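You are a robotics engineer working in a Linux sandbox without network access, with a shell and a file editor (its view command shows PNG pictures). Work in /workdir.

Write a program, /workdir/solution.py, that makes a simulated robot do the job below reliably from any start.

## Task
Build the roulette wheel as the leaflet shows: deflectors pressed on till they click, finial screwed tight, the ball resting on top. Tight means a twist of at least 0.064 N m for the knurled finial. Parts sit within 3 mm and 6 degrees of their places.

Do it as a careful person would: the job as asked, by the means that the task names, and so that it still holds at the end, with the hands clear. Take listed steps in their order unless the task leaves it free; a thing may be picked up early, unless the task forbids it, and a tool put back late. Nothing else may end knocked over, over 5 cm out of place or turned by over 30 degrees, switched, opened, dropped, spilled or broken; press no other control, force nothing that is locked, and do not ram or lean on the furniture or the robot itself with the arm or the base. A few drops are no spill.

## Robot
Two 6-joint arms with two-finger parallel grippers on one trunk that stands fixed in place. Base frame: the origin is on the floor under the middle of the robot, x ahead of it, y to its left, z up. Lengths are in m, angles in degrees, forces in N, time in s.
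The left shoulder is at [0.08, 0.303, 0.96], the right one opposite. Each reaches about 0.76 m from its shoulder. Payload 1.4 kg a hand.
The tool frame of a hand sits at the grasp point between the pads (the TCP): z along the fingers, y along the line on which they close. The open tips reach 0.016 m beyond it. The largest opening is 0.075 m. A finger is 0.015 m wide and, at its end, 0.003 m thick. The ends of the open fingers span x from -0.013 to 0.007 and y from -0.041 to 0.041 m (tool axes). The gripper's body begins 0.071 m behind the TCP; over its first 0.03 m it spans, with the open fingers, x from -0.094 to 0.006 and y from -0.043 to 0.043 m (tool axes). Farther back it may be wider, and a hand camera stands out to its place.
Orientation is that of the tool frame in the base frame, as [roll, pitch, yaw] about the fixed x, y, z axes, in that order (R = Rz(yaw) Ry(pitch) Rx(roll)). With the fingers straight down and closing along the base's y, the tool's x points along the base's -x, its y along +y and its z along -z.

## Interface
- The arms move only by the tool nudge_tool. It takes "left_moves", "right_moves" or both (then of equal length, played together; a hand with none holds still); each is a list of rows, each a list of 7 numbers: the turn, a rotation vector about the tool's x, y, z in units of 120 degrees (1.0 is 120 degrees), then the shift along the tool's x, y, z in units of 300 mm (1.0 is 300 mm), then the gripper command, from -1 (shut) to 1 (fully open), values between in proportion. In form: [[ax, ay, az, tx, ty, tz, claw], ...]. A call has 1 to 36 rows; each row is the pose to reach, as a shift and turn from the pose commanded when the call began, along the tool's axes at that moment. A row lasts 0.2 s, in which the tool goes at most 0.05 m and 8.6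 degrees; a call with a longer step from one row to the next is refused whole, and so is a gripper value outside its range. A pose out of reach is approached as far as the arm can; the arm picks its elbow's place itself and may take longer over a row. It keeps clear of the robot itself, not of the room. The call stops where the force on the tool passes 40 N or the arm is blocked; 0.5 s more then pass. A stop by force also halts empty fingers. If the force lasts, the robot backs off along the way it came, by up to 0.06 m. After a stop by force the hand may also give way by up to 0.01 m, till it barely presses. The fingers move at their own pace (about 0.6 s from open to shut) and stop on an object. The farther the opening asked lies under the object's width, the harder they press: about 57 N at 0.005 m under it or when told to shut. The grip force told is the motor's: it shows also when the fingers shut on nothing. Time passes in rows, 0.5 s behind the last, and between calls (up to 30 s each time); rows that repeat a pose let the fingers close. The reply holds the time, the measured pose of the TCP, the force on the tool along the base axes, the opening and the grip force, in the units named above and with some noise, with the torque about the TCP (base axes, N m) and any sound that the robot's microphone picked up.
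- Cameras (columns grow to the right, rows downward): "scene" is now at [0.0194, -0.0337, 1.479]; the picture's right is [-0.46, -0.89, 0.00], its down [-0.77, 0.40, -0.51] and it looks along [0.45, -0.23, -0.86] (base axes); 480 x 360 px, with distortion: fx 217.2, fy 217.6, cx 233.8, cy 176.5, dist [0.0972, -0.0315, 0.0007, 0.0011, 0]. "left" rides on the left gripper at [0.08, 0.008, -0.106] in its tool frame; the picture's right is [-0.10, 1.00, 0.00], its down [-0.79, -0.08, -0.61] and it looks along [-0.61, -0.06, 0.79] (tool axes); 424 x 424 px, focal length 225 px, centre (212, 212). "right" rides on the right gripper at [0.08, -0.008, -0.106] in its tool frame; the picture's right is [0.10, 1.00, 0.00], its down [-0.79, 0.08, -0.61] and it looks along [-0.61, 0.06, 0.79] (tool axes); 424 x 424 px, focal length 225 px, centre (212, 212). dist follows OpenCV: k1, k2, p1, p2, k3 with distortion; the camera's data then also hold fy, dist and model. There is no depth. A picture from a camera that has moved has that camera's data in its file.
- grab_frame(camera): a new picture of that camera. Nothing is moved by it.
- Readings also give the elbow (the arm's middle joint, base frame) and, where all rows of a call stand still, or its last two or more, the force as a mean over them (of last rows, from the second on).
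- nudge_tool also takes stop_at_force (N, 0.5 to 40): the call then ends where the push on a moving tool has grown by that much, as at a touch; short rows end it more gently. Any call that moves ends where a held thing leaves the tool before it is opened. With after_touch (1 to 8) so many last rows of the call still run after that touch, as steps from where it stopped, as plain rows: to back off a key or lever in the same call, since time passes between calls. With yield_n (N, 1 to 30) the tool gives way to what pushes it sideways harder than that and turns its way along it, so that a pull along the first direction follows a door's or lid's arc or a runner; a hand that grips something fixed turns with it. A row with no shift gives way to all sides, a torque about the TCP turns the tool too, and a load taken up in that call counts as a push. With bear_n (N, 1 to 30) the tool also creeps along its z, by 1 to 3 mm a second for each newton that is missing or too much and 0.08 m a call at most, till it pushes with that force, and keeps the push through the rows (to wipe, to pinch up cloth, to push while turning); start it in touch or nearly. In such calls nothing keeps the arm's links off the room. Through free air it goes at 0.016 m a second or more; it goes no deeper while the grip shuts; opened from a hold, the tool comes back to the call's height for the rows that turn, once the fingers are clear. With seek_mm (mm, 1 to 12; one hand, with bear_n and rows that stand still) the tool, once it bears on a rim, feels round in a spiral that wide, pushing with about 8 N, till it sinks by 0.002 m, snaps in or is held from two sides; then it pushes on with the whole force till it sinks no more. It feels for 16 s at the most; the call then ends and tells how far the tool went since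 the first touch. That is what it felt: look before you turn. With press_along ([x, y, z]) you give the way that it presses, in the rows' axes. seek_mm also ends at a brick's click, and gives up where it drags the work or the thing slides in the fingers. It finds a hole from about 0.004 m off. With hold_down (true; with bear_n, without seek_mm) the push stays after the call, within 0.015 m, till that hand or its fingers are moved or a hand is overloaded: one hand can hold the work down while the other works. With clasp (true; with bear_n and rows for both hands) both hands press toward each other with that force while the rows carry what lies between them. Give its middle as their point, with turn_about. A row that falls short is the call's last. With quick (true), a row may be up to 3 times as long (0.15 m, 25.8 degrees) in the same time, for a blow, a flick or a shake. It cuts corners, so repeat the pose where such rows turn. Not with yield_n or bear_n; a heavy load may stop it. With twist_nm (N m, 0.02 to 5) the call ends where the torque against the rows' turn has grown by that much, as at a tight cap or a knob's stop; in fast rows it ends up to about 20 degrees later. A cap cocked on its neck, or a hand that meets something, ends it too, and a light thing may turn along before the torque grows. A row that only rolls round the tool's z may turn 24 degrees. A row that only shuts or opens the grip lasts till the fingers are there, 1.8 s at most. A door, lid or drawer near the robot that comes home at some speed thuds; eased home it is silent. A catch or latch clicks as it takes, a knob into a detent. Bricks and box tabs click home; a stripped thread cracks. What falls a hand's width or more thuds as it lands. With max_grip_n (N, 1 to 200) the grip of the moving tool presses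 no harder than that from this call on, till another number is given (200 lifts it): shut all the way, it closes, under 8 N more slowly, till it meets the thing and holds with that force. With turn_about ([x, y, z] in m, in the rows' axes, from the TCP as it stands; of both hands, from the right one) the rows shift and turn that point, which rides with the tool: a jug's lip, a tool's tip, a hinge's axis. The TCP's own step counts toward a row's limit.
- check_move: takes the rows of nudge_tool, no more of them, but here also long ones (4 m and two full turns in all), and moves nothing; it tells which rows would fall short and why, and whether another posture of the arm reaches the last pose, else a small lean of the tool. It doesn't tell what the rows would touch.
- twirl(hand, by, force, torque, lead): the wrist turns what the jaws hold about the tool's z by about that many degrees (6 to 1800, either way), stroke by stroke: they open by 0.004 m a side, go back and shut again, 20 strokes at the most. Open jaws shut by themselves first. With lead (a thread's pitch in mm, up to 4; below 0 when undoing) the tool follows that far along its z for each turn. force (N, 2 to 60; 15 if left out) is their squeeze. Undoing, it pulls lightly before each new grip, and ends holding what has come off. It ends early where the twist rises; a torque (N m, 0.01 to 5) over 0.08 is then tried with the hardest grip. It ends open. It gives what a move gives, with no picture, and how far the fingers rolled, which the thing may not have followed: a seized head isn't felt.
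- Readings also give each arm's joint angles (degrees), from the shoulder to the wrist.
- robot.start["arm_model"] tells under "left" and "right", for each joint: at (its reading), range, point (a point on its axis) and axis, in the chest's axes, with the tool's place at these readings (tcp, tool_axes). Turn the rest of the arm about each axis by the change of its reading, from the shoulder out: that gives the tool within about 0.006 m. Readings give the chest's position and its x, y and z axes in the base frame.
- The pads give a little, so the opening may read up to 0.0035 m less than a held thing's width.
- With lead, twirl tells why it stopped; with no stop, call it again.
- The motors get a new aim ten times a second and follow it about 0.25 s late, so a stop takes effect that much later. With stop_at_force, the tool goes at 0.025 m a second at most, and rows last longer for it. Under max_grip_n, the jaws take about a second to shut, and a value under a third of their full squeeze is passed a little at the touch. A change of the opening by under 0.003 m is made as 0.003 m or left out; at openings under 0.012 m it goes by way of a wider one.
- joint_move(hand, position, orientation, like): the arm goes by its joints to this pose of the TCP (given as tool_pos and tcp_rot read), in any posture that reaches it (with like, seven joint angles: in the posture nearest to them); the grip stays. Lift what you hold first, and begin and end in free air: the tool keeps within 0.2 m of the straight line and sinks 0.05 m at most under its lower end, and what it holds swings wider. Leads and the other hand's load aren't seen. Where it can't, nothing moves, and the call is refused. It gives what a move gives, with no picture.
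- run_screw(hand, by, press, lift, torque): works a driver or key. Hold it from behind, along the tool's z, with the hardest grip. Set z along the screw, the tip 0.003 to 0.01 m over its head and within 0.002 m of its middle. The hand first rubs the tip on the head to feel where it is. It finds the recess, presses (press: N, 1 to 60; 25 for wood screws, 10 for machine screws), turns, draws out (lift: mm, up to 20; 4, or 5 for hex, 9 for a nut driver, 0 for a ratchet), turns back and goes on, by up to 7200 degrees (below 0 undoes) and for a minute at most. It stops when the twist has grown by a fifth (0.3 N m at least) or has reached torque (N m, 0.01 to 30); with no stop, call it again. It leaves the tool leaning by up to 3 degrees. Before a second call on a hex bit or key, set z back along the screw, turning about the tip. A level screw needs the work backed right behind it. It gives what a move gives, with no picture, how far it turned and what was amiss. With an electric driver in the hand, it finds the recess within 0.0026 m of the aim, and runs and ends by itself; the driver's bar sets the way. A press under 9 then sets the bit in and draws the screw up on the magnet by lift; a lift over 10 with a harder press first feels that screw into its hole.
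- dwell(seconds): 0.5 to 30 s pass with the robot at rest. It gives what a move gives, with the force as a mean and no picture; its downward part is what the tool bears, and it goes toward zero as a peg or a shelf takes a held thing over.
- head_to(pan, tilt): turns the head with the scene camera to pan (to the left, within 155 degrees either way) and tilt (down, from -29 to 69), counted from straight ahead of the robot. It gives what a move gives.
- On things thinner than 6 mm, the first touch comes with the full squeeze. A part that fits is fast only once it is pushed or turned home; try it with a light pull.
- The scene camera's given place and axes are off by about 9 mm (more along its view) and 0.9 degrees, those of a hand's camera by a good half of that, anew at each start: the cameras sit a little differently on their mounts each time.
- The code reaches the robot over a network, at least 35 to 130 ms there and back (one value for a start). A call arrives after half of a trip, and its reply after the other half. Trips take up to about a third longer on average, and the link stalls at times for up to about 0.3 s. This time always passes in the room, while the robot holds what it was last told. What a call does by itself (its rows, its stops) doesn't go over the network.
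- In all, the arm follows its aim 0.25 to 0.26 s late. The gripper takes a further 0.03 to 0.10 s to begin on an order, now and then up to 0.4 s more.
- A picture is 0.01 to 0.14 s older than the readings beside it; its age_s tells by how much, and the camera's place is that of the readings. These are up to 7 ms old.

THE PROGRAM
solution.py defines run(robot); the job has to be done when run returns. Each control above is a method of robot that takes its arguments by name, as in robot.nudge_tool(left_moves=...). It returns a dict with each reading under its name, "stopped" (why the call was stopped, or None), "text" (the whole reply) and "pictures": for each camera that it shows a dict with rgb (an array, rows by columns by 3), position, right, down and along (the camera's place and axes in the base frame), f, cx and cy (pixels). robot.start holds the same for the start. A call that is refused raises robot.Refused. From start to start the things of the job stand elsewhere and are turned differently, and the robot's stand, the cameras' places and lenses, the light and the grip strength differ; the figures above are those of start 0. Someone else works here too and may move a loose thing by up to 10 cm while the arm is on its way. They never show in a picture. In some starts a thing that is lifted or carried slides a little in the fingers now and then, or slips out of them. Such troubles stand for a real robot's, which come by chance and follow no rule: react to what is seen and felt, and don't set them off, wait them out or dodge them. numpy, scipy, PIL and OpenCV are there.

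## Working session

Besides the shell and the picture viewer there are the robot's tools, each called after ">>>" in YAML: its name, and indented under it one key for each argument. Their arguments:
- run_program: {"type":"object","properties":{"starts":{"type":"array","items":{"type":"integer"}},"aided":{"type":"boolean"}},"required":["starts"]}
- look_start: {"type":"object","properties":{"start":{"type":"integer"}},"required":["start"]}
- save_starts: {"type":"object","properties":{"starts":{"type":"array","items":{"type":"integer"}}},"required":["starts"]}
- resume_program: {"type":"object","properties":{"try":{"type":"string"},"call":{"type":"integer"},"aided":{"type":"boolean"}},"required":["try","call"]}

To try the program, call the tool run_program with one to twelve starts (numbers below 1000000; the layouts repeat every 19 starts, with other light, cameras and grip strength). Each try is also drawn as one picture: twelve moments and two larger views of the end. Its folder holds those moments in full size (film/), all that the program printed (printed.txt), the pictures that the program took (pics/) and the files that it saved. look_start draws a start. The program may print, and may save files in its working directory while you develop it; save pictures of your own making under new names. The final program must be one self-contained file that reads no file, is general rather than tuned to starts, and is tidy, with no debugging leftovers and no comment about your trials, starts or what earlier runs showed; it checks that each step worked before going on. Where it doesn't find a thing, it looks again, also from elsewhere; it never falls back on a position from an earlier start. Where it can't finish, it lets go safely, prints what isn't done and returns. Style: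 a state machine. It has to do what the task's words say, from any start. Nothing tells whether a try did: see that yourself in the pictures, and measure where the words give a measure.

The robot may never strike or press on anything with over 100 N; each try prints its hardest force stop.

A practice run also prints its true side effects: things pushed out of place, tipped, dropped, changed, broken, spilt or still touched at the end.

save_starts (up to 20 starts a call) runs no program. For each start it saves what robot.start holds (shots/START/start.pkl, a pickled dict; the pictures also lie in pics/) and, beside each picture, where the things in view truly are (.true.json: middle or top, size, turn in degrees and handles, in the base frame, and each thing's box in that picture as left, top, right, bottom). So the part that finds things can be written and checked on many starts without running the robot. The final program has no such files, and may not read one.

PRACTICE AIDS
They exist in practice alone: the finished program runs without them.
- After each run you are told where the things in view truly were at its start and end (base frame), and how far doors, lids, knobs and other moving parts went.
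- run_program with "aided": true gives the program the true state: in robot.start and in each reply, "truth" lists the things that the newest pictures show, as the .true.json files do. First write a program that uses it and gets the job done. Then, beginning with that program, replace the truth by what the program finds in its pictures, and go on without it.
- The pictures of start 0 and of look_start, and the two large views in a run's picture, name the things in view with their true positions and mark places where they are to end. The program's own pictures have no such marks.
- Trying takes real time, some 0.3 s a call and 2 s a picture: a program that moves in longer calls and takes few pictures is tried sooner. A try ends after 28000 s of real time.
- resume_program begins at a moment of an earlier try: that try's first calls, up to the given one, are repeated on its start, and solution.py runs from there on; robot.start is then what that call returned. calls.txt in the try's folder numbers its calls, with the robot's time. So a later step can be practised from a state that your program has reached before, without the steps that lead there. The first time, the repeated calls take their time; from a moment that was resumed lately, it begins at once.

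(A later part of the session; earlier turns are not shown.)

```bash
cd /workdir; cat src/a_math.py src/a_trace.py src/b_shapes.py
```

```text
"""Builds the roulette wheel of the leaflet.

Lengths are in metres and angles in radians.  A pose is a 4 x 4 matrix; "true" poses are those in
the table's frame, as the cameras measure them, "read" poses those that the motors report.
"""
import math
from dataclasses import dataclass, field

import cv2
import numpy as np
from scipy.spatial import ConvexHull
from scipy.spatial.transform import Rotation

MM = 1e-3
DEG = math.pi / 180
TABLE = 0.735
UP = np.array([0.0, 0.0, 1.0])


# ------------------------------------------------------------------------------------ geometry

def norm(v):
    return np.linalg.norm(v, axis=-1)


def unit(v):
    return v / (norm(v)[..., None] + 1e-12)


def dot(a, b):
    return (a * b).sum(-1)


def wrap(angle, period=2 * math.pi):
    return (angle + period / 2) % period - period / 2


def heading(v):
    return np.arctan2(v[..., 1], v[..., 0])


def level(angle):
    """The horizontal unit vector with this heading."""
    return np.stack([np.cos(angle), np.sin(angle), np.zeros_like(angle, float)], -1)


def rot(vector):
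    vector = np.array(vector, float)
    return Rotation.from_rotvec(vector.reshape(-1, 3)).as_matrix().reshape(*vector.shape, 3)


def rotvec(R):
    return Rotation.from_matrix(R.reshape(-1, 3, 3).copy()).as_rotvec().reshape(R.shape[:-1])


def pose(p=(0, 0, 0), R=np.eye(3)):
    p = np.asarray(p, float)
    T = np.zeros(np.broadcast_shapes(p.shape[:-1], R.shape[:-2]) + (4, 4))
    T[..., :3, :3], T[..., :3, 3], T[..., 3, 3] = R, p, 1
    return T


def pos(T):
    return T[..., :3, 3]


def axes(T):
    return T[..., :3, :3]


def inv(T):
    R = np.swapaxes(axes(T), -1, -2)
    return pose(-(R @ T[..., :3, 3:])[..., 0], R)


def apply(T, points):
    return points @ np.swapaxes(axes(T), -1, -2) + T[..., None, :3, 3]


def moved(T, step):
    """T shifted by step[:3] and turned about its own origin by step[3:], in the outer axes."""
    step = np.asarray(step, float)
    return pose(pos(T) + step[..., :3], rot(step[..., 3:]) @ axes(T))


def gap(A, B):
    """The step that takes pose B to pose A."""
    return np.concatenate([pos(A) - pos(B), rotvec(axes(A) @ np.swapaxes(axes(B), -1, -2))], -1)


def raised(T, height):
    return pose(pos(T) + np.multiply.outer(height, UP), axes(T))


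def upright(p, yaw=0.0):
    return pose(p, rot(np.multiply.outer(yaw, UP)))


def tilt_of(T):
    return math.acos(np.clip(T[2, 2], -1, 1))


def hand_axes(yaw, pitch):
    """Fingers down, then tipped by pitch towards the heading yaw; the camera is on the other side."""
    yaw, pitch = np.broadcast_arrays(np.asarray(yaw, float), np.asarray(pitch, float))
    y = level(yaw + math.pi / 2)
    z = np.sin(pitch)[..., None] * level(yaw) - np.cos(pitch)[..., None] * UP
    return np.stack([np.cross(y, z), y, z], -1)


def grid(*ranges):
    return np.stack(np.meshgrid(*ranges, indexing='ij'), -1).reshape(-1, len(ranges))


def steps(reach, step):
    count = round(reach / step)
    return np.arange(-count, count + 1) * step


def spread(shift, turn):
    return np.repeat([shift, turn], 3).astype(float)


# ---------------------------------------------------------------------------------- kinematics

class Chain:
    """One arm's six joints: swing, shoulder, elbow, wrist pitch, wrist yaw and roll."""
    SHOULDER, UPPER, FORE, ELBOW_BEND, WRIST = 0.02, 0.264, 0.2523, 13.77 * DEG, 0.0741
    TOOL = np.array([0.044, 0.0, 0.1663])
    LOW = np.array([-140, -88, 17, -88, -88, -118]) * DEG
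    HIGH = np.array([140, 118, 175, 88, 88, 118]) * DEG
    MASSES = np.array([1.4, 1.0, 0.8, 0.9])

    def __init__(self, base):
        self.base = np.asarray(base, float)

    def frames(self, q):
        """The tool's pose, a point on each joint's axis, and the axes."""
        out, side = level(q[..., 0]), level(q[..., 0] + math.pi / 2)

        def along(angle):
            return np.sin(angle)[..., None] * out + np.cos(angle)[..., None] * UP

        shoulder = self.base + self.SHOULDER * out
        elbow = shoulder + self.UPPER * along(q[..., 1])
        wrist = elbow + self.FORE * along(q[..., 1] + q[..., 2] - self.ELBOW_BEND)
        link = along(q[..., 1:4].sum(-1))
        centre = wrist + self.WRIST * link
        hinge = np.cross(link, side)
        z = np.cos(q[..., 4:5]) * link + np.sin(q[..., 4:5]) * side
        x = -np.cos(q[..., 5:]) * hinge - np.sin(q[..., 5:]) * np.cross(z, hinge)
        R = np.stack([x, np.cross(z, x), z], -1)
        points = np.stack([self.base + 0 * out, shoulder, elbow, wrist, centre, centre], -2)
        joints = np.stack([UP + 0 * out, side, side, side, hinge, z], -2)
        return pose(centre + R @ self.TOOL, R), points, joints

    def forward(self, q):
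        return self.frames(q)[0]

    def jacobian(self, q):
        T, points, joints = self.frames(q)
        return np.hstack([np.cross(joints, pos(T) - points), joints]).T

    def weight_torques(self, q):
        T, points, joints = self.frames(q)
        p = np.moveaxis(points, -2, 0)
        centres = [(p[1] + p[2]) / 2, (p[2] + p[3]) / 2, p[4], (2 * p[4] + pos(T)) / 3]
        torques = np.zeros(q.shape)
        for centre, mass, last in zip(centres, self.MASSES, (2, 3, 4, 6)):
            torques[..., :last] -= 9.81 * mass * dot(np.cross(centre[..., None, :] - points, UP), joints)[..., :last]
        return torques

    def inverse(self, T):
        """Joint angles with the elbow up; out of reach, the elbow's angle leaves its range."""
        x, z = T[..., :3, 0], T[..., :3, 2]
        centre = pos(T) - axes(T) @ self.TOOL - self.base
        swing = heading(centre)
        out, side = level(swing), level(swing + math.pi / 2)
        lean = np.arctan2(dot(z, out), z[..., 2]) % (2 * math.pi)
        r = dot(centre, out) - self.SHOULDER - self.WRIST * np.sin(lean)
        h = centre[..., 2] - self.WRIST * np.cos(lean)
        cosine = (r * r + h * h - self.UPPER ** 2 - self.FORE ** 2) / (2 * self.UPPER * self.FORE)
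        bend = np.arccos(np.clip(cosine, -1, 1))
        shoulder = np.arctan2(r, h) - np.arctan2(self.FORE * np.sin(bend),
                                                 self.UPPER + self.FORE * np.cos(bend))
        elbow = bend + self.ELBOW_BEND - np.maximum(cosine - 1, 0)
        hinge = unit(np.cross(z, side))
        roll = np.arctan2(-dot(x, np.cross(z, hinge)), -dot(x, hinge))
        yaw = np.arcsin(np.clip(dot(z, side), -1, 1))
        return np.stack([swing, shoulder, elbow, lean - shoulder - elbow, yaw, roll], -1)

    def slack(self, q):
        """How far the joints are from the ends of their ranges."""
        return np.minimum(q - self.LOW, self.HIGH - q).min(-1)


def trace(*items):
    print(*[f'{x:.2f}' if isinstance(x, float) else x for x in items])


# -------------------------------------------------------------------------------------- shapes
# A solid tells its signed distance from points, and the edges that it shows to an eye, as rows of
# point, tangent and side: 1 or -1 where it is known which side of the edge is brighter, else 0.

NO_EDGES = np.zeros((0, 7))


def line_edge(a, b, spacing, side=0):
    count = max(1, round(norm(b - a) / spacing))
    points = a + np.outer((np.arange(count) + 0.5) / count, b - a)
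    return np.column_stack([points, np.tile(unit(b - a), (count, 1)), np.full(count, side)])


def ring_edge(radius, height, spacing, side=0):
    count = int(np.clip(2 * math.pi * radius / spacing, 10, 100))
    angle = np.arange(count) * 2 * math.pi / count
    return np.column_stack([radius * level(angle) + height * UP, level(angle + math.pi / 2),
                            np.full(count, side)])


def carry_edges(T, edges):
    return np.column_stack([apply(T, edges[:, :3]), edges[:, 3:6] @ axes(T).T, edges[:, 6]])


class Lathe:
    """A solid of revolution, from its outline: radius and height in mm, anticlockwise.

    A third number marks a corner that shows as an edge, and gives its side (1: brighter inside).
    """
    CELL, MARGIN = 0.1 * MM, 30

    def __init__(self, *outline, sides=True):
        self.sides = sides
        self.corners = np.array([c[:2] for c in outline], float) * MM
        self.creases = [(c[0] * MM, c[1] * MM, c[2]) for c in outline if len(c) > 2]
        cells = np.round(self.corners / self.CELL).astype(np.int32) + self.MARGIN
        cells[self.corners[:, 0] == 0, 0] = 0
        solid = np.zeros(cells.max(0)[::-1] + self.MARGIN, np.uint8)
        cv2.fillPoly(solid, [cells], 1)
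        self.map = self.CELL * (cv2.distanceTransform(1 - solid, cv2.DIST_L2, 5)
                                - cv2.distanceTransform(solid, cv2.DIST_L2, 5))
        self.points = np.vstack([ring_edge(r, z, 4 * MM)[:, :3] for r, z in self.corners])

    def distance(self, p):
        column = np.hypot(p[..., 0], p[..., 1]) / self.CELL + self.MARGIN
        row = p[..., 2] / self.CELL + self.MARGIN
        i, j = np.clip(row, 0, len(self.map) - 1), np.minimum(column, self.map.shape[1] - 1)
        near = self.map[(i + 0.5).astype(int), (j + 0.5).astype(int)]
        beyond = np.hypot(row - i, column - j) * self.CELL
        return np.where(beyond > 0, np.hypot(near, beyond), near)

    def edges(self, eye, spacing):
        found = [NO_EDGES] + [ring_edge(r, z, spacing, side) for r, z, side in self.creases]
        for (r0, z0), (r1, z1) in zip(self.corners, np.roll(self.corners, -1, 0)):
            if self.sides and z1 - z0 > 2 * MM:
                cosine = (r0 + (r1 - r0) / (z1 - z0) * (eye[2] - z0)) / max(norm(eye[:2]), 1e-6)
                for sign in (1, -1) if abs(cosine) < 1 else ():
                    out = level(heading(eye) + sign * math.acos(cosine))
                    found.append(line_edge(r0 * out + z0 * UP, r1 * out + z1 * UP, spacing))
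        return np.vstack(found)


class Block:
    """The convex hull of some corners, given in mm."""

    def __init__(self, corners, spacing=4 * MM):
        hull = ConvexHull(np.array(corners, float) * MM)
        self.corners = hull.points
        self.planes = np.unique(hull.equations.round(6), axis=0)
        self.creases = [hull.points[np.delete(hull.simplices[face], k)]
                        for face, others in enumerate(hull.neighbors) for k, other in enumerate(others)
                        if other > face and hull.equations[face, :3] @ hull.equations[other, :3] < 0.97]
        self.points = np.vstack([self.corners, self.edges(None, spacing)[:, :3]])

    def distance(self, p):
        return (p @ self.planes[:, :3].T + self.planes[:, 3]).max(-1)

    def edges(self, eye, spacing):
        return np.vstack([line_edge(a, b, spacing) for a, b in self.creases])


class Ball:
    def __init__(self, radius, side=0):
        self.radius, self.side = radius * MM, side
        self.points = self.radius * unit(np.array([p for p in np.ndindex(3, 3, 3) if p != (1, 1, 1)]) - 1.0)

    def distance(self, p):
        return norm(p) - self.radius

    def edges(self, eye, spacing):
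        height = self.radius ** 2 / max(norm(eye), 1.1 * self.radius)
        ring = ring_edge(math.sqrt(self.radius ** 2 - height ** 2), height, spacing, self.side)
        return carry_edges(pose(R=swing_onto(UP, eye)), ring)


class Wire:
    """Straight edges alone, for things whose volume does not matter."""

    def __init__(self, lines):
        self.lines = np.array(lines, float)
        self.points = self.lines.reshape(-1, 3)

    def distance(self, p):
        return np.ones(p.shape[:-1])

    def edges(self, eye, spacing):
        return np.vstack([line_edge(a, b, spacing) for a, b in self.lines])


def swing_onto(a, b):
    """The least rotation that turns direction a into direction b."""
    axis = np.cross(a, b)
    return rot(unit(axis) * np.arctan2(norm(axis), dot(a, b))[..., None])


class Shape:
    """A union of solids, each given alone or with its pose."""

    def __init__(self, *solids):
        self.solids = [s if isinstance(s, tuple) else (s, np.eye(4)) for s in solids]
        self.points = np.vstack([apply(T, solid.points) for solid, T in self.solids])
        self.centre = (self.points.min(0) + self.points.max(0)) / 2
        self.reach = norm(self.points - self.centre).max()

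    def distance(self, p):
        return np.min([solid.distance((p - pos(T)) @ axes(T)) for solid, T in self.solids], 0)

    def hides(self, points, eye):
        """Which of the points this shape hides from the eye."""
        ray = unit(eye - points)
        nearest = dot(self.centre - points, ray)
        half = np.sqrt(np.maximum(self.reach ** 2 - dot(self.centre - points, self.centre - points)
                                  + nearest ** 2, 0))
        enter, leave = np.maximum(nearest - half, 0), np.minimum(nearest + half, norm(eye - points))
        hidden = leave > enter
        along = enter[hidden, None] + np.outer((leave - enter)[hidden], np.linspace(0.08, 1, 40) ** 1.7)
        inside = self.distance(points[hidden, None] + along[..., None] * ray[hidden, None]) < -0.3 * MM
        hidden[hidden] = inside.any(1)
        return hidden

    def edges(self, eye, spacing):
        edges = np.vstack([carry_edges(T, solid.edges((eye - pos(T)) @ axes(T), spacing))
                           for solid, T in self.solids])
        return edges[~self.hides(edges[:, :3], eye)]


def box(xs, ys, zs):
    return [(x, y, z) for x in xs for y in ys for z in zs]


def at_mm(x, y, z, turn=(0, 0, 0)):
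    return pose(np.array([x, y, z]) * MM, rot(turn))
```

```bash
cd /workdir; cat src/c_models.py
```

```text
# ----------------------------------------------------------------- the kit, the leaflet, the hand

QUARTERS = np.arange(4) * math.pi / 2
PEG_RADIUS, PEG_TOP, SPINDLE_TOP = 104 * MM, 50.4 * MM, 124 * MM

DISH = Lathe((0, 0), (120, 0), (136, 15), (139, 40), (139, 60), (132, 65), (124.2, 62, 1),
             (122, 53), (87.5, 43.8, -1), (87.5, 8), (0, 8), sides=False)
SPINDLE = Lathe((0, 8), (5, 8), (5, 112), (3, 114), (3, 124), (0, 124), sides=False)
PEGS = [(Lathe((0, -1), (5.55, -1), (5.55, 0, 0), (0, 0)), pose(PEG_RADIUS * level(a) + PEG_TOP * UP))
        for a in QUARTERS]
BOWL = Shape(DISH, SPINDLE, *PEGS)
BARE_BOWL, PEGS_ALONE = Shape(DISH), Shape(*PEGS)
LEAFLET = Shape(Block(box((-210, 210), (-96.5, 96.5), (0,)) + box((-210, 210), (92,), (265,)), 0.02))

SPACER = Shape(Lathe((5.1, 0), (11, 0, 0), (11.1, 11.8, 0), (5.1, 11.4, -1)))
BEARING = Shape(Lathe((5, 0), (15, 0), (15, 10, 0), (11.9, 10, 0), (7.4, 10, 0), (4.9, 9.4, 0)))
WHEEL = Shape(Lathe((5, 0), (85, 0), (85, 10, 0), (48.5, 10, 0), (12.2, 10), (12.2, 34, 0), (5, 34, 0)))
CONE = Shape(Lathe((12.3, 0), (49, 0), (49, 2, 0), (18.3, 16, 0), (17.3, 28, 0), (12.3, 28, 0)))
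TURRET = Shape(Lathe((5.2, 0), (18.2, 0, 0), (18.2, 2, 0), (11, 7.4, 0), (11, 21), (14.5, 23.5), (14.5, 25, 0),
                     (5.2, 25, 0)))
CROSS = Shape(
    Lathe((5.4, 0), (11.4, 0, 0), (11.4, 10, 0), (5.4, 10, 0)),
    *[(Lathe((0, 10), (2.3, 10), (2.3, 38), (0, 38)), pose(5.3 * MM * UP, swing_onto(UP, level(a))))
      for a in QUARTERS + math.pi / 4],
    *[(Ball(4.5), pose(41.3 * MM * level(a) + 5.3 * MM * UP)) for a in QUARTERS + math.pi / 4])
COLLAR = Shape(Lathe((5.3, 0), (10, 0, 0), (10.2, 6.9, 0), (5.3, 6.7, 0)))
FINIAL = Shape(Lathe((3, 0), (13.1, 0, 0), (13.1, 17.4, 0), (9.2, 24, 0), (5.5, 24, 0), (0, 18), (0, 14), (3, 14)))
BALL = Shape((Ball(8.1, 1), at_mm(0, 0, 8)))
STAND = Shape(Lathe((0, 0), (16, 0), (16, 4, 0), (7.3, 4, 0), (7.3, 12, 0), (0, 9)))


def diamond(length, flank, width, height):
    return box((-length, length), (0,), (height,)) + box((-flank, flank), (-width, width), (height,))


DEFLECTOR = Shape(Block(diamond(12.7, 4.1, 6.2, 0) + diamond(12.7, 4.1, 6.2, 7) + diamond(9.3, 2.9, 4.4, 10.3)))

# The hand, in the tool's frame; a finger's y counts from its pad.
FULL_OPENING, TIP = 0.075, 0.016
FINGER = Block([(6.4, 0, 16), (6.4, 3, 16), (-7.2, 0, 16), (-7.2, 3, 16), (6, 7.5, -11), (6, 23, -48),
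                (9.4, 22, -56), (6, 0, -56), (-62, 0, -48), (-62, 20, -52)])
FINGER_LINES = np.array([[(5.8, 3.2, 13.4), (5.8, 6.8, -6.8)], [(5.8, 8.7, -13.8), (5.85, 21.25, -44.0)],
                         [(6.6, 22.45, -49.1), (9.0, 21.3, -54.2)], [(3.0, -0.4, 14.25), (-4.5, -0.2, 14.4)],
                         [(-9.6, -0.05, 11.75), (-40.3, 1.5, -23.4)]]) * MM
PALM_LINE = np.array([(4.4, -19, -75), (4.6, 34, -75)]) * MM
PALM = Block(box((-94, 6), (-46, 46), (-58, -101)), 8 * MM)
MOTOR = Block(box((-74, -14), (-30, 30), (-101, -200)), 15 * MM)
CAMERA = Block(box((70, 100), (-23, 23), (-97, -127)), 8 * MM)
CAMERA_BAR = Block(box((-14, 80), (-12, 12), (-110, -122)), 10 * MM)


def sides(points, opening):
    """Points of one finger, for both fingers."""
    return [(points + [0, opening / 2, 0]) * [1, sign, 1] for sign in (1, -1)]


def hand_points(opening):
    return np.vstack(sides(FINGER.points, opening) + [b.points for b in (PALM, MOTOR, CAMERA, CAMERA_BAR)]
                     + [grid(np.arange(-80, 0, 14), np.arange(-35, 36, 14), [-68]) * MM])


@dataclass(eq=False)
class Thing:
    """A shape at a place: on the table, or relative to the arm or thing that carries it."""
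    shape: Shape
    place: np.ndarray = None
    carrier: object = None

    @property
    def pose(self):
        return self.carrier.pose @ self.place if self.carrier else self.place

    @property
    def centre(self):
        return apply(self.pose, self.shape.centre[None])[0]

    def local(self, points):
        T = self.pose
        return (points - pos(T)) @ axes(T)

    def hand_over(self, carrier):
        T = self.pose
        self.carrier, self.place = carrier, inv(carrier.pose) @ T if carrier else T


def clearance(points, things, enough=0.03):
    """The least distance from the things for each set of points, told up to `enough`."""
    least = np.full(points.shape[:-1], float(enough))
    for thing in things:
        near = norm(points - thing.centre) < thing.shape.reach + enough
        if near.any():
            least[near] = np.minimum(least[near], thing.shape.distance(thing.local(points[near])))
    return least.min(-1)


@dataclass(eq=False)
class Kind:
    """A kind of part, with the ways to hold it; lengths are given in mm."""
    name: str
    shape: Shape
    width: float
    low: float
    seat: float
    period: float = 10 * DEG
    yaws: tuple = tuple(np.arange(36) * 10 * DEG)

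    def __post_init__(self):
        self.width, self.low, self.seat = self.width * MM, self.low * MM, self.seat * MM
        self.height = self.shape.points[:, 2].max()
        self.yaw, self.pitch = grid(self.yaws, np.arange(-10, 56, 5) * DEG).T
        R, edge = hand_axes(self.yaw, self.pitch), 3 * MM * np.clip(self.pitch / (20 * DEG), -1, 1)
        rise = self.low + (6.8 * MM - abs(edge)) * abs(np.sin(self.pitch))
        self.grasps = pose(np.outer(rise, UP) - edge[:, None] * R[..., 0] - TIP * R[..., 2], R)
        self.family = np.unique(np.round([wrap(self.yaw + DEG, self.period), self.pitch], 3), axis=1,
                                return_inverse=True)[1]


KINDS = {kind.name: kind for kind in (
    Kind('deflector', DEFLECTOR, 12.4, 2.0, 50.2, math.pi, np.array([0, 180, 36, 144, -36, -144]) * DEG),
    Kind('spacer', SPACER, 22, 2.5, 8),
    Kind('bearing', BEARING, 30, 2.5, 20),
    Kind('wheel', WHEEL, 24.4, 16, 30),
    Kind('cone', CONE, 35, 18, 40),
    Kind('turret', TURRET, 28, 14, 68),
    Kind('cross', CROSS, 22.8, 2.5, 93, math.pi / 2, QUARTERS),
    Kind('collar', COLLAR, 20, 2.0, 103),
    Kind('finial', FINIAL, 26.2, 5, 110),
    Kind('ball', BALL, 16, 4.5, 132))}


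class Part(Thing):
    def __init__(self, kind):
        super().__init__(kind.shape)
        self.kind = kind
```

```bash
cd /workdir; cat src/d_vision.py
```

```text
# -------------------------------------------------------------------------------------- vision

def sample(image, pixels):
    """Bilinear values of an image at an array of (column, row) positions."""
    flat = pixels.reshape(-1, 2).astype(np.float32)
    padded = np.vstack([flat, np.zeros((-len(flat) % 1024 + 1024, 2), np.float32)]).reshape(-1, 1024, 2)
    values = cv2.remap(image, padded, None, cv2.INTER_LINEAR, borderMode=cv2.BORDER_REPLICATE)
    return values.reshape(padded.size // 2, -1)[:len(flat)].reshape(*pixels.shape[:-1], -1)


class View:
    """A picture with the pose of its pinhole camera."""

    def __init__(self, rgb, camera, focal, centre):
        self.image = rgb.astype(np.float32)
        self.camera, self.focal, self.centre = camera, focal, np.asarray(centre, float)
        self.open = np.zeros(rgb.shape[:2], np.uint8)
        self.open[3:-3, 3:-3] = 1
        self.fields = {}
        self.grain = 1.5 * np.median(np.abs(cv2.Laplacian(self.image, cv2.CV_32F))) / 4.5

    @property
    def eye(self):
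        return pos(self.camera)

    def project(self, points):
        local = (points - self.eye) @ axes(self.camera)
        return local[..., :2] / np.maximum(local[..., 2:], 1e-3) * self.focal + self.centre

    def land(self, pixels, height):
        """Where the rays of these pixels meet a level plane."""
        flat = (np.asarray(pixels, float) - self.centre) / self.focal
        rays = np.concatenate([flat, np.ones_like(flat[..., :1])], -1) @ axes(self.camera).T
        return self.eye + rays * (height - self.eye[2]) / np.minimum(rays[..., 2:], -1e-3)

    def cover(self, points, margin=2):
        """Leaves out the part of the picture that the convex hull of these points takes up."""
        hull = cv2.convexHull(np.int32(np.clip(self.project(points), -9999, 9999).round()))
        cv2.fillConvexPoly(self.open, hull, 0)
        cv2.polylines(self.open, [hull], True, 0, 2 * margin + 1)

    def shows(self, pixels):
        return sample(self.open, pixels)[..., 0] > 0

    def in_sight(self, points, others):
        seen = self.shows(self.project(points))
        for other in others:
            seen[seen] = ~other.shape.hides(other.local(points[seen]), other.local(self.eye))
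        return seen

    def field(self, blur):
        """The direction of the edge at each pixel, as its doubled angle, whatever the contrast."""
        if blur not in self.fields:
            gx, gy = (cv2.Sobel(self.image, cv2.CV_32F, *d, scale=0.125) for d in ((1, 0), (0, 1)))
            xx, yy, xy = dot(gx, gx), dot(gy, gy), dot(gx, gy)
            energy = cv2.GaussianBlur(xx + yy, (0, 0), 1.5) + 2 + 4 * self.grain ** 2
            angles = np.dstack([xx - yy, 2 * xy]) * (self.open / energy)[..., None]
            self.fields[blur] = cv2.GaussianBlur(angles.astype(np.float32), (0, 0), blur)
        return self.fields[blur]

    def outline(self, shape, T, others=(), every=2.5, whole=False):
        """The edges that the shape shows at this pose, in its own frame, `every` pixels apart."""
        eye = (self.eye - pos(T)) @ axes(T)
        edges = shape.edges(eye, every * norm(eye - shape.centre) / self.focal)
        return edges if whole else edges[self.in_sight(apply(T, edges[:, :3]), others)]

    def trace(self, edges, T):
        """Pixels and normals of the edges; a normal points to the brighter side, where known."""
        pixels = self.project(apply(T, edges[:, :3]))
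        along = unit(self.project(apply(T, edges[:, :3] + 1e-4 * edges[:, 3:6])) - pixels)
        return pixels, along[..., ::-1] * [1, -1] * np.where(edges[:, 6:] < 0, -1, 1)

    def agreement(self, pixels, normals, blur):
        """From -1 to 1: how well the picture's edges run along the given ones."""
        f, (x, y) = sample(self.field(blur), pixels), np.moveaxis(normals, -1, 0)
        return f[..., 0] * (x * x - y * y) + f[..., 1] * 2 * x * y

    def score(self, edges, T, blur=0.7):
        return self.agreement(*self.trace(edges, T), blur).sum(-1) / max(len(edges), 1)

    def score_shifts(self, edges, T, shifts, blur):
        normals = self.trace(edges, T)[1]
        pixels = self.project(apply(T, edges[:, :3]) + shifts[:, None])
        return self.agreement(pixels, normals, blur).sum(-1) / max(len(edges), 1)

    def edge_offsets(self, pixels, normals, sided, reach):
        """How far along each normal the likeliest edge lies, and its strength."""
        span = np.arange(-reach - 1.5, reach + 1.51, 0.25)
        line = pixels[:, None] + span[:, None] * normals[:, None]
        across = normals[:, None, ::-1] * [1, -1]
        profile = sum(sample(self.image, line + k * across) for k in (-1, 0, 1)) / 3
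        change, span = profile[:, 6:] - profile[:, :-6], span[3:-3]
        strength = np.where(sided[:, None] & (change.sum(-1) < 0), 0, norm(change))
        peak = np.zeros(strength.shape, bool)
        peak[:, 2:-2] = (strength[:, 2:-2] >= strength[:, 1:-3]) & (strength[:, 2:-2] > strength[:, 3:-1])
        best = np.argmax(peak * np.sqrt(strength) * np.exp(-0.5 * (span / (0.8 * reach)) ** 2), 1)
        rows, found = np.arange(len(best)), best > 0
        a, b, c = (strength[rows, np.maximum(best, 2) + k] for k in (-2, 0, 2))
        return span[best] + 0.5 * np.clip(0.5 * (a - c) / np.minimum(a - 2 * b + c, -1e-6), -1, 1), b * found

    def equations(self, edges, T, reach):
        """Linear equations for the step that lays the edges on the picture's."""
        pixels, normals = self.trace(edges, T)
        offsets, strength = self.edge_offsets(pixels, normals, edges[:, 6] != 0, reach)
        points = apply(T, edges[:, :3])
        depth = (points - self.eye) @ self.camera[:3, 2]
        slope = np.column_stack([self.focal * normals, -dot(normals, pixels - self.centre)])
        slope = (slope / depth[:, None]) @ axes(self.camera).T
        weights = strength ** 2 / (strength ** 2 + (4 + 4 * self.grain) ** 2)
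        return np.hstack([slope, np.cross(points - pos(T), slope)]), offsets, weights


@dataclass
class Fit:
    pose: np.ndarray
    covariance: np.ndarray
    score: float
    count: int


def fit(sights, start, prior, covariance, reaches, others=(), noise=0.5):
    """Refines a pose on the edges in (view, shape) pairs, from a prior pose and its covariance."""
    T, known = start, np.linalg.inv(covariance)
    total = known
    for reach in reaches:
        outlines = [(view, view.outline(shape, T, others)) for view, shape in sights]
        if sum(len(edges) for _, edges in outlines) < 8:
            return Fit(start, covariance, 0.0, 0)
        J, offsets, weights = map(np.concatenate, zip(*[view.equations(edges, T, reach)
                                                        for view, edges in outlines if len(edges)]))
        step = np.zeros(6)
        for scale in np.linspace(1, 0.3, 4) * reach:
            w = weights / (1 + ((offsets - J @ step) / scale) ** 2) / noise ** 2
            total = known + (J.T * w) @ J
            step = np.linalg.solve(total, J.T @ (w * offsets) + known @ gap(prior, T))
        T = moved(T, step)
    score = sum(view.score(edges, T) * len(edges) for view, edges in outlines) / len(J)
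    return Fit(T, np.linalg.inv(total), float(score), len(J))


def search(view, shape, prior, covariance, others=(), count=1200):
    """The pose that fits best within the prior's spread: draws, keeps the best and draws round them."""
    size = view.focal * shape.reach / norm(view.eye - pos(prior))
    edges = view.outline(shape, prior, others, every=np.clip(size / 15, 2, 9))
    if len(edges) < 8:
        return Fit(prior, covariance, 0.0, 0)
    draws = np.random.default_rng(0).multivariate_normal(np.zeros(6), covariance, count, method='eigh')
    blur = float(np.clip(view.focal * math.sqrt(np.trace(covariance[:2, :2])) / norm(view.eye - pos(prior)) / 5, 1, 3))
    kept = np.zeros((1, 6))
    for scale in (1.6, 0.5, 0.2, 0.08):
        tried = np.resize(kept, draws.shape) + scale * draws
        scores = view.score(edges, moved(prior, tried), round(max(1, blur * min(2 * scale, 1))))
        kept = tried[np.argsort(-scores)[:count // 40]]
    return fit([(view, shape)], moved(prior, kept[0]), prior, covariance, (2.5, 1.5, 1.5), others)


def misreading(eye, thing):
    """The covariance of what a picture gets wrong about a thing, above all a small one's distance."""
    ray = thing.centre - eye
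    blur = 0.3 * norm(ray) / 225
    covariance = variances(spread(blur, blur / thing.shape.reach))
    covariance[:3, :3] += np.outer(ray, ray) * (blur / thing.shape.reach) ** 2
    return covariance


def variances(*sigmas):
    return np.diag(np.hstack(sigmas) ** 2)


def standing(shift, turn):
    """The covariance of a pose that rests flat on the table."""
    return variances([shift, shift, 0.2 * MM, 0.1 * DEG, 0.1 * DEG, turn])


def camera_of(picture):
    R = np.column_stack([picture['right'], picture['down'], picture['along']])
    return pose(picture['position'], Rotation.from_matrix(R).as_matrix())


def head_view(picture):
    f, centre = picture['f'], np.array([picture['cx'], picture['cy']]) - 0.5
    lens = np.array([[f, 0, centre[0]], [0, picture.get('fy', f), centre[1]], [0, 0, 1]])
    square = np.array([[f, 0, centre[0]], [0, f, centre[1]], [0, 0, 1]])
    rgb = cv2.undistort(picture['rgb'], lens, np.asarray(picture.get('dist', np.zeros(5))), None, square)
    return View(rgb, camera_of(picture), f, centre)


def fit_mount(nominal, shots):
    """The camera's pose on the hand, from the fingers' edges in (picture, opening) pairs."""
    sights = []
    for picture, opening in shots:
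        lines = np.vstack(sides(FINGER_LINES, opening) + [PALM_LINE[None]])
        view = View(picture['rgb'], np.eye(4), picture['f'], (picture['cx'] - 0.5, picture['cy'] - 0.5))
        sights.append((view, Shape(Wire(apply(inv(nominal), lines)))))
    shifts = grid(steps(9 * MM, MM), steps(9 * MM, MM), steps(24 * MM, 1.5 * MM))
    scores = sum(view.score_shifts(view.outline(shape, np.eye(4), every=7), np.eye(4), shifts, 1.5)
                 for view, shape in sights[:3])
    found = fit(sights, pose(shifts[scores.argmax()]), np.eye(4), variances(spread(8 * MM, 0.4 * DEG)),
                (3, 2, 1.5, 1.5))
    return nominal @ inv(found.pose), found.score


def orange(colours):
    """From 0 to 1: how much a colour is that of light wood or brass."""
    r, g, b = np.moveaxis(colours, -1, 0)
    return np.clip(np.minimum((g - b) / (r + 25) / 0.15, (r - g) / (r + 25) / 0.12), 0, 1) * np.clip(r / 70, 0, 1)


def spot_bowl(view):
    """The bowl in a picture from afar: a ring of light wood, dark within and without."""
    places = grid(np.arange(0.1, 1.0, 0.008), np.arange(-1.0, 1.0, 0.008), [TABLE])
    places = places[view.shows(view.project(places))]
    wood = (orange(view.image) * view.open).astype(np.float32)

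    def share(radius, height):
        ring = radius * level(np.arange(24) * math.pi / 12) + height * UP
        return sample(wood, view.project(places[:, None] + ring)).mean((1, 2))

    scores = share(0.106, 0.052) - (share(0.06, 0.045) + share(0.155, 0.06)) / 2
    T = pose(places[scores.argmax()])
    found = fit([(view, BOWL)], T, T, variances([0.03, 0.03, 2 * MM], [0.01] * 3), (3, 2, 1.5))
    return pos(found.pose), scores.max()


def spot_leaflet(view, bowl):
    """The leaflet behind the bowl: a bright leaning rectangle that faces it."""
    light = np.log(view.image.min(-1) + 20).astype(np.float32)
    u, v = grid(np.linspace(-1, 1, 9), np.linspace(-1, 1, 7)).T
    rim = np.maximum(abs(u), abs(v)) == 1

    def face(grow):
        up = 0.5 + v[rim] * (0.5 + grow / 0.325)
        return np.column_stack([u[rim] * (0.21 + grow), 0.1885 * up - 0.0965, 0.265 * up])

    def contrast(T, width):
        inner, outer = (sample(light, view.project(apply(T, face(g))))[..., 0] for g in (-width, width))
        return np.clip(inner - outer, -0.3, 0.8).mean(-1)

    yaw, aside, back = grid(heading(bowl) - math.pi / 2 + steps(100, 4) * DEG,
                            steps(0.21, 0.015), np.arange(0.24, 0.44, 0.015)).T
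    T = upright(bowl + aside[:, None] * level(yaw) + back[:, None] * level(yaw + math.pi / 2), yaw)
    best = T[contrast(T, 0.016).argmax()]
    for size, width in ((0.005, 0.009), (0.002, 0.005)):
        x, y, yaw = grid(steps(4, 1), steps(4, 1), steps(4, 1)).T * size
        T = moved(best, np.column_stack([x, y, 0 * x, 0 * x, 0 * x, 4 * yaw]))
        scores = contrast(T, width)
        best = T[scores.argmax()]
    return best, scores.max()
```

```bash
cd /workdir; cat src/e_arm.py
```

```text
# --------------------------------------------------------------------------- calibration and arms

class Trouble(Exception):
    """A step did not work out as planned."""


class Calibration:
    """A Kalman filter over the errors of both arms' readings and the places of the things seen.

    An arm's errors: six joint offsets, shift and tilt of its base, the give of three joints under
    weight, a step in the tool's frame, and what is left over in each joint at the present posture.
    """
    LEFT_OVER = np.full(6, 0.12 * DEG)
    SIGMAS = np.hstack([np.array([0.8, 0.6, 0.6, 1.5, 1.3, 4]) * DEG, [5 * MM] * 3, [0.3 * DEG, 0.5 * DEG],
                        [0.001, 0.002, 0.003], spread(0.8 * MM, 0.25 * DEG), LEFT_OVER])
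    SIZE = len(SIGMAS)

    def __init__(self):
        self.errors = np.zeros((2, self.SIZE))
        self.errors[:, 10:14] = -0.7 * DEG, 0.0008, 0, 0.0055
        self.things = []
        self.covariance = variances(self.SIGMAS, self.SIGMAS)

    def span(self, item):
        if isinstance(item, Thing):
            return 2 * self.SIZE + 6 * self.things.index(item) + np.arange(6)
        return item.index * self.SIZE + np.arange(self.SIZE)

    def put(self, thing, T, covariance):
        """Starts afresh with a thing at about this pose."""
        if thing not in self.things:
            self.things.append(thing)
            self.covariance = np.pad(self.covariance, (0, 6))
        span = self.span(thing)
        thing.carrier, thing.place = None, T
        self.covariance[span], self.covariance[:, span] = 0, 0
        self.covariance[np.ix_(span, span)] = covariance

    def hand(self, arm, q, errors=None):
        """The true pose of the tool at these angles of the joints."""
        e = self.errors[arm.index] if errors is None else errors
        bent = q + e[..., :6] + e[..., 20:]
        bent[..., 1:4] += e[..., 11:14] * arm.chain.weight_torques(q)[..., 1:4]
        base = pose(arm.chain.base + e[..., 6:9], rot(e[..., 9:11] @ np.eye(2, 3))) @ pose(-arm.chain.base)
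        return base @ arm.chain.forward(bent) @ pose(e[..., 14:17], rot(e[..., 17:20]))

    def drift(self, arm, travel):
        """What was left over at the last posture fades as the joints move on."""
        keep, rest = math.exp(-travel / (40 * DEG)), self.span(arm)[-6:]
        self.errors[arm.index, -6:] *= keep
        self.covariance[rest] *= keep
        self.covariance[:, rest] *= keep
        self.covariance[rest, rest] += (1 - keep ** 2) * self.LEFT_OVER ** 2

    def slopes(self, arm, thing):
        """How a thing seems to step, seen from this arm's hand, with each of the unknowns."""
        hands = self.hand(arm, arm.links, self.errors[arm.index] + 1e-5 * np.eye(self.SIZE))
        slopes = np.zeros((6, len(self.covariance)))
        slopes[:, self.span(arm)] = gap(arm.pose @ inv(hands) @ thing.pose, thing.pose).T / 1e-5
        slopes[:, self.span(thing)] = np.eye(6)
        return slopes

    def doubt(self, arm, thing):
        """How far from its pose a thing may seem to be, in a picture from this arm."""
        slopes = self.slopes(arm, thing)
        return slopes @ self.covariance @ slopes.T + misreading(pos(arm.pose @ arm.mount), thing)

    def correct(self, change):
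        self.errors += change[:2 * self.SIZE].reshape(2, -1)
        for thing, step in zip(self.things, change[2 * self.SIZE:].reshape(-1, 6)):
            if thing.place is not None and not thing.carrier:
                thing.place = moved(thing.place, step)

    def learn(self, arm, thing, found):
        """Takes in a fit that began from the thing's pose and its doubt."""
        doubt, seen = self.doubt(arm, thing), inv(arm.pose) @ found.pose
        gain = self.covariance @ self.slopes(arm, thing).T @ np.linalg.inv(doubt)
        self.correct(gain @ gap(arm.pose @ seen, thing.pose))
        self.covariance -= gain @ (doubt - found.covariance) @ gain.T


class Arm:
    """One arm: its readings, its command, its camera, and its moves in true poses."""
    ROW_SHIFT, ROW_TURN, MOST_ROWS = 0.04, 7.5 * DEG, 36
    PLAY = np.array([0.14, 0, 0, 0, 0.09, 0.04]) * DEG
    DEAD = PLAY + np.array([0.14, 0.32, 0.18, 0.14, 0.16, 0.18]) * DEG

    def __init__(self, robot, side, calibration):
        self.robot, self.side, self.calibration = robot, side, calibration
        self.index, self.sign = (0, 1) if side == 'left' else (1, -1)
        self.chain = Chain(np.add(robot.start['chest position'], [0.06, 0.3 * self.sign, 0]))
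        self.q, self.play = None, np.zeros(6)
        self.take(robot.start)
        self.command, self.sag, self.taken_up = self.read, np.zeros(6), np.zeros(6)
        self.claw = 1.0
        self.held = None
        self.mount = self.first_mount = inv(self.read) @ camera_of(robot.start['pictures'][side])

    def take(self, reply):
        self.reply = reply
        turn = Rotation.from_euler('xyz', reply[self.side + '_tcp_rot'], degrees=True)
        self.read = pose(reply[self.side + '_tool_pos'], turn.as_matrix())
        self.opening = reply[self.side + '_gripper_width']
        self.force = np.array(reply[self.side + '_force'])
        before, self.q = self.q, self.chain.inverse(self.read)
        if before is not None:
            self.play = np.clip(self.play - (self.q - before), -self.PLAY, self.PLAY)
            self.calibration.drift(self, norm(self.q - before))

    @property
    def links(self):
        """The joints' angles, which trail the motors' by their play."""
        return self.q + self.play

    @property
    def pose(self):
        return self.calibration.hand(self, self.links)

    def joints_for(self, T):
        """The joints' angles at which the tool has this true pose."""
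        read = T @ inv(self.pose) @ self.read
        for _ in range(3):
            q = self.chain.inverse(read)
            read = T @ inv(self.calibration.hand(self, q)) @ self.chain.forward(q)
        return self.chain.inverse(read)

    def reaches(self, T):
        """The joints' slack at true poses."""
        return self.chain.slack(self.joints_for(T))

    def send(self, commands, touching=False, **options):
        """Runs through commanded poses, a row each.  In free air, notes how the joints sag."""
        for first in range(0, len(commands), self.MOST_ROWS):
            batch = np.array(commands[first:first + self.MOST_ROWS])
            relative = inv(self.command) @ batch
            rows = np.column_stack([rotvec(axes(relative)) / (120 * DEG), pos(relative) / 0.3,
                                    np.full(len(batch), self.claw)])
            self.take(self.robot.nudge_tool(**{self.side + '_moves': rows.tolist()}, **options))
            for turn in np.diff(self.chain.inverse(np.array([self.command, *batch])), axis=0):
                self.taken_up = np.clip(self.taken_up + turn, -self.DEAD, self.DEAD)
            self.command = batch[-1]
            if self.reply['stopped']:
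                self.command = self.read
                return False
        if not touching:
            self.sag += 0.7 * (self.chain.inverse(self.command) - self.links - self.taken_up - self.sag)
        return True

    def eased(self, path, pace=1.0):
        """The poses of path(0..1) in rows that begin and end gently."""
        fine = gap(path(np.linspace(0, 1, 21)[1:]), path(np.linspace(0, 1, 21)[:-1]))
        rows = 20 * max(norm(fine[:, :3]).max() / self.ROW_SHIFT, norm(fine[:, 3:]).max() / self.ROW_TURN) / pace
        speeds = np.ones(max(1, math.ceil(rows)))
        if len(speeds) > 1:
            speeds = np.hstack([0.4, speeds, 0.5, 0.15])
        return path(np.cumsum(speeds) / speeds.sum())

    def swing(self, goal, pace=1.0):
        """Goes to a posture, straight in the joints' space."""
        q = self.chain.inverse(self.command)
        if not self.send(self.eased(lambda u: self.chain.forward(q + np.outer(u, goal + self.sag - q)), pace)):
            raise Trouble(f'the {self.side} arm was stopped: {self.reply["stopped"]}')

    def glide(self, command, pace=1.0, **options):
        """Moves the commanded pose in a straight line."""
        step = gap(command, self.command)
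        return self.send(self.eased(lambda u: moved(self.command, np.outer(u, step)), pace), **options)

    def line(self, T, pace=0.3, **options):
        """Takes the tool straight to a true pose, taking up each joint's friction and play."""
        goal = self.joints_for(T)
        take_up = np.clip(self.taken_up + 3 * (goal - self.links), -self.DEAD, self.DEAD)
        return self.glide(self.chain.forward(goal + self.sag + take_up), pace, **options)

    def miss(self, T):
        """How far the fingertips are from a pose; height counts less, a degree as a millimetre."""
        tips = pose([0, 0, TIP])
        step = gap(T @ tips, self.pose @ tips)
        return max(norm(step[:2]), abs(step[2]) / 1.5, norm(step[3:] * [1, 1, 0.5]) * 0.7 * MM / DEG)

    def settle(self, T, within=0.7 * MM, tries=7):
        """Moves and corrects till the soft joints have truly brought the tool to a pose."""
        for _ in range(tries):
            if self.miss(T) < within:
                break
            self.line(T)

    def set_opening(self, opening, **options):
        self.claw = float(np.clip(2 * opening / FULL_OPENING - 1, -1, 1))
        self.send([self.command] * 2, touching=True, **options)

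    def picture(self):
        return self.robot.grab_frame(camera=self.side)['pictures'][self.side]

    def view(self, picture=None):
        """A picture of the hand's camera, with the hand itself left out."""
        picture, T = picture or self.picture(), self.pose
        view = View(picture['rgb'], T @ self.mount, picture['f'], (picture['cx'] - 0.5, picture['cy'] - 0.5))
        for corners in sides(FINGER.corners, self.opening) + [PALM.corners]:
            view.cover(apply(T, corners))
        return view

    def clearance(self, T, things, opening=None, floor=0.0, enough=0.03):
        """How near the hand, with what it holds, comes to the things at true poses."""
        points = hand_points(self.opening if opening is None else opening)
        if self.held:
            points = np.vstack([points, apply(self.held.place, self.held.shape.points)])
        points = apply(T, points)
        return np.minimum(clearance(points, things, enough), points[..., 2].min(-1) - TABLE - floor)
```

```bash
cd /workdir; cat src/f_bench.py src/h_handling.py
```

```text
# ------------------------------------------------------------------------- the bench and its motions

class Bench:
    """What is known of the table, and the moves and looks that do not touch anything."""
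    PARKED = np.array([55, -20, 100, 80, 0, 0]) * DEG

    def __init__(self, robot):
        self.robot = robot
        self.calibration = Calibration()
        self.arms = [Arm(robot, side, self.calibration) for side in ('right', 'left')]
        self.bowl, self.leaflet = Thing(BOWL), Thing(LEAFLET)
        self.parts = []
        self.working = None
        self.calibrated = set()

    def things(self, *without):
        """All that stands on the table."""
        return [thing for thing in [self.bowl, self.leaflet] + self.parts
                if thing.place is not None and thing not in without and thing.carrier not in self.arms]

    # ---- moving through the air

    def parking(self, arm):
        return self.PARKED * [arm.sign, 1, 1, 1, 1, 1]

    def use(self, arm):
        """One arm works at a time; the other waits out of the way."""
        if self.working not in (None, arm):
            self.travel(self.working, self.calibration.hand(self.working, self.parking(self.working)))
        self.working = arm

    def detours(self, arm, T):
        """Postures above a pose and nearer to the shoulder, with what each costs."""
        up, back = grid([0, 0.03, 0.07, 0.12, 0.18], [0, 0.03, 0.08, 0.16]).T
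        inward = -level(heading(pos(T) - arm.chain.base))
        q = arm.joints_for(pose(pos(T) + np.outer(up, UP) + np.outer(back, inward), axes(T)))
        usable = arm.chain.slack(q) > min(2 * DEG, arm.chain.slack(q[0]) - 1e-6)
        return q[usable], (up + 1.3 * back)[usable]

    def travel(self, arm, goal, margin=0.022, pace=1.0):
        """Takes the hand to a true pose, over and round whatever is in the way."""
        self.use(arm)
        things = self.things()

        def room(q):
            return arm.clearance(self.calibration.hand(arm, q), things, floor=0.025)

        def is_free(a, b, least):
            count = 3 + int(abs(b - a).max() / (2.5 * DEG))
            return np.all(room(np.linspace(a, b, count)) > least)

        (exits, exit_costs), (entries, entry_costs) = self.detours(arm, arm.pose), self.detours(arm, goal)
        first, last = exits[0], entries[0]
        if arm.chain.slack(last) < 0:
            raise Trouble('a pose is out of reach')
        near_start, near_goal = (min(margin, room(q) - 2 * MM) for q in (first, last))
        short = norm(pos(goal) - pos(arm.pose)) < 0.08
        if is_free(first, last, min(near_start, near_goal) if short else margin):
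            return arm.swing(last, pace=pace)
        exit_room, entry_room = room(exits), room(entries)
        for k in np.argsort(np.add.outer(exit_costs, entry_costs), axis=None):
            i, j = divmod(k, len(entries))
            if (min(exit_room[i], entry_room[j]) > margin and is_free(first, exits[i], near_start)
                    and is_free(entries[j], last, near_goal) and is_free(exits[i], entries[j], margin)):
                for q in [exits[i]] * bool(i) + [entries[j]] * bool(j):
                    arm.swing(q, pace)
                return arm.swing(last, pace)
        raise Trouble('no free way for the hand')

    # ---- looking

    def viewpoints(self, arm, target, distance, yaw=None, pitch=0.0, aim=18 * DEG):
        """Hand poses from which the camera sees the target below the fingers, the best first."""
        radial = heading(target - arm.chain.base)
        turn, tip, farther = grid(steps(100, 10) * DEG, np.arange(0, 61, 6) * DEG, [1, 1.2, 1.5, 2]).T
        R = hand_axes(radial + turn, tip)
        ray = np.array([-math.sin(aim), 0, math.cos(aim)])
        T = pose(target - np.einsum('nij,nj->ni', R, pos(arm.mount) + np.outer(distance * farther, ray)), R)
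        cost = abs(wrap(radial + turn - (radial if yaw is None else yaw))) + 2 * abs(tip - pitch) + 3 * farther
        order = np.argsort(cost)
        for k in order[arm.reaches(T[order]) > 6 * DEG]:
            if arm.clearance(T[k], self.things(), floor=0.02) > 0.02:
                yield T[k]

    def look_at(self, arm, target, distance, **wishes):
        for T in self.viewpoints(arm, target, distance, **wishes):
            self.travel(arm, T)
            return arm.view()
        raise Trouble('no place to look from')

    def accept(self, arm, view, thing, found, least):
        """Takes a fit into the calibration, if it is good and no great surprise."""
        step = gap(found.pose, thing.pose)
        surprise = step @ np.linalg.solve(self.calibration.doubt(arm, thing), step)
        trace('see', getattr(getattr(thing, 'kind', 0), 'name', 'bowl'), found.score, found.count, surprise, step / spread(MM, DEG))
        if found.score < least or found.count < 15 or surprise > 45:
            return False
        self.calibration.learn(arm, thing, found)
        view.camera = arm.pose @ arm.mount
        return True

    def see_bowl(self, arm, view):
        prior, doubt = self.bowl.pose, self.calibration.doubt(arm, self.bowl)
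        others = [part for part in self.parts if part.carrier]
        start = search(view, BARE_BOWL, prior, doubt, others).pose
        play = min(3 * math.sqrt(doubt[5, 5]), math.pi / 4)
        if play > 1.5 * DEG:
            turns = start @ upright((0, 0, 0), steps(play, 0.25 * DEG))
            start = turns[view.score(view.outline(PEGS_ALONE, start, whole=True), turns, 1).argmax()]
        return self.accept(arm, view, self.bowl, fit([(view, BOWL)], start, prior, doubt, (2, 1.5), others), 0.7)

    def see_part(self, arm, view, part):
        found = search(view, part.shape, part.pose, self.calibration.doubt(arm, part), self.things(part))
        return self.accept(arm, view, part, found, 0.4)

    def see_held(self, arm, view):
        """Finds how the part lies between the fingers."""
        part, turn = arm.held, np.kron(np.eye(2), axes(arm.pose))
        prior = arm.pose @ part.gripped
        play = turn @ variances(np.array([1.5, 0.4, 0.8]) * MM, np.array([0.4, 2, 1.5]) * DEG) @ turn.T
        doubt = play + misreading(view.eye, part)
        found = search(view, part.shape, prior, doubt)
        part.place = inv(arm.pose) @ moved(prior, play @ np.linalg.solve(doubt, gap(found.pose, prior)))
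        trace('held', found.score, found.count, gap(part.place, part.gripped) / spread(MM, DEG))
        return found.score

    def park(self):
        """Takes both arms up and aside, before anything is known of the table."""
        for arm in self.arms:
            arm.glide(raised(arm.read, max(1.04 - arm.read[2, 3], 0.001)))
            arm.swing(self.parking(arm))

    def find_bowl(self):
        """Finds the bowl and the leaflet with the head's camera."""
        self.use(None)
        first = self.robot.start['head pan, tilt'][0]
        for turn in (0, -30, 30, -60, 60):
            view = self.head_look(first + turn, 50)
            place, score = spot_bowl(view)
            if score > 0.5:
                leaflet, contrast = spot_leaflet(view, place)
                if contrast > 0.25:
                    self.leaflet.place = leaflet
                    self.calibration.put(self.bowl, upright([*place[:2], TABLE], heading(leaflet[:, 0])),
                                         standing(0.015, 12 * DEG))
                    return
        raise Trouble('the bowl and the leaflet were not found')

    def head_look(self, pan, tilt):
        self.robot.head_to(pan=float(pan), tilt=float(tilt))
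        return head_view(self.robot.grab_frame(camera='scene')['pictures']['scene'])

    def calibrate(self, arm):
        """Finds the camera's place on the hand and the arm's errors, from looks into the bowl."""
        self.use(arm)
        centre = pos(self.bowl.pose) + 0.05 * UP
        radial, shots, stands = heading(centre - arm.chain.base), [], []
        for turn, pitch, distance in ((0, 10, 0.27), (-50, 10, 0.24), (50, 10, 0.24), (0, 30, 0.23)):
            goal = next(self.viewpoints(arm, centre, distance, radial + turn * DEG, pitch * DEG), None)
            if goal is not None:
                self.travel(arm, goal)
                shots.append((arm.picture(), arm.opening))
                stands.append((arm.q, arm.play))
        arm.mount, score = fit_mount(arm.first_mount, shots)
        before, seen = (self.calibration.errors.copy(), self.calibration.covariance.copy()), []
        for (picture, _), (arm.q, arm.play) in zip(shots, stands):
            self.calibration.drift(arm, math.inf)
            seen.append(self.see_bowl(arm, arm.view(picture)))
        if score < 0.4 or len(seen) < 2 or not all(seen):
            self.calibration.errors, self.calibration.covariance = before
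            raise Trouble(f'the {arm.side} camera did not see the bowl where it was')
        self.calibrated.add(arm)


# ------------------------------------------------------------------------------------- handling

class Handler(Bench):
    """Picks parts up and sets them down."""
    GAP = 7 * MM

    def grasp_costs(self, arm, part, T, lift, gap=GAP, without=()):
        """What each grasp costs for the part at a pose and up to `lift` above; infinite if it fails."""
        kind, hands = part.kind, T @ part.kind.grasps
        slack = np.minimum(arm.reaches(hands), arm.reaches(raised(hands, lift)))
        usable = slack > 5 * DEG
        room = np.zeros(len(hands))
        for height in (0, 0.02):
            points = apply(raised(hands[usable], height), hand_points(kind.width + 2 * gap))
            body = points[:, 2 * len(FINGER.points):]
            things = self.things(part, *without)
            room[usable] = np.minimum(clearance(points, things, 0.012), body[..., 2].min(-1) - TABLE - 6 * MM)
            usable[usable] = (room[usable] > 0) & (points[..., 2].min(-1) > TABLE)
        cost = (abs(kind.pitch) + 2 * np.maximum(-kind.pitch, 0) + np.maximum(25 * DEG - slack, 0)
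                + 0.1 * abs(arm.joints_for(hands)[:, 5]) + 100 * np.maximum(6 * MM - room, 0))
        return np.where(usable, cost, np.inf)

    def pick(self, arm, part, grasp):
        kind = part.kind
        self.travel(arm, raised(part.pose @ grasp, kind.height - kind.low + 0.03))
        arm.set_opening(kind.width + 2 * self.GAP + 4 * MM)
        for height in (kind.height - kind.low + 6 * MM, 3 * MM, 0):
            if not self.see_part(arm, arm.view(), part) and height > 3 * MM:
                raise Trouble(f'the {kind.name} is not where it was')
            arm.settle(raised(part.pose @ grasp, height), within=0.8 * MM + height / 5)
            trace('settled', gap(arm.pose, raised(part.pose @ grasp, height)) / spread(MM, DEG))
        self.see_part(arm, arm.view(), part)
        arm.set_opening(0)
        step = gap(inv(arm.pose) @ part.pose, inv(grasp))
        trace('gripped', arm.opening / MM, arm.reply[arm.side + '_gripper_force'], step / spread(MM, DEG))
        part.carrier, arm.held = arm, part
        part.place = part.gripped = moved(inv(grasp), step * [1, 0, 1, 0, 1, 0])
        arm.line(raised(arm.pose, 0.04))
        self.see_held(arm, arm.view())

    def align(self, arm, goal, height):
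        """Brings the held part to a height over a pose in the bowl's frame, by sight."""
        view = arm.view()
        self.see_held(arm, view)
        self.see_bowl(arm, view)
        T = raised(self.bowl.pose @ goal @ inv(arm.held.place), height)
        arm.settle(T, within=0.5 * MM + height / 20)
        trace('aligned', height / MM, gap(arm.pose, T) / spread(MM, DEG))

    def release(self, arm, gap=4 * MM):
        part = arm.held
        arm.set_opening(arm.opening + 2 * gap)
        part.hand_over(self.bowl)
        arm.held = None
```

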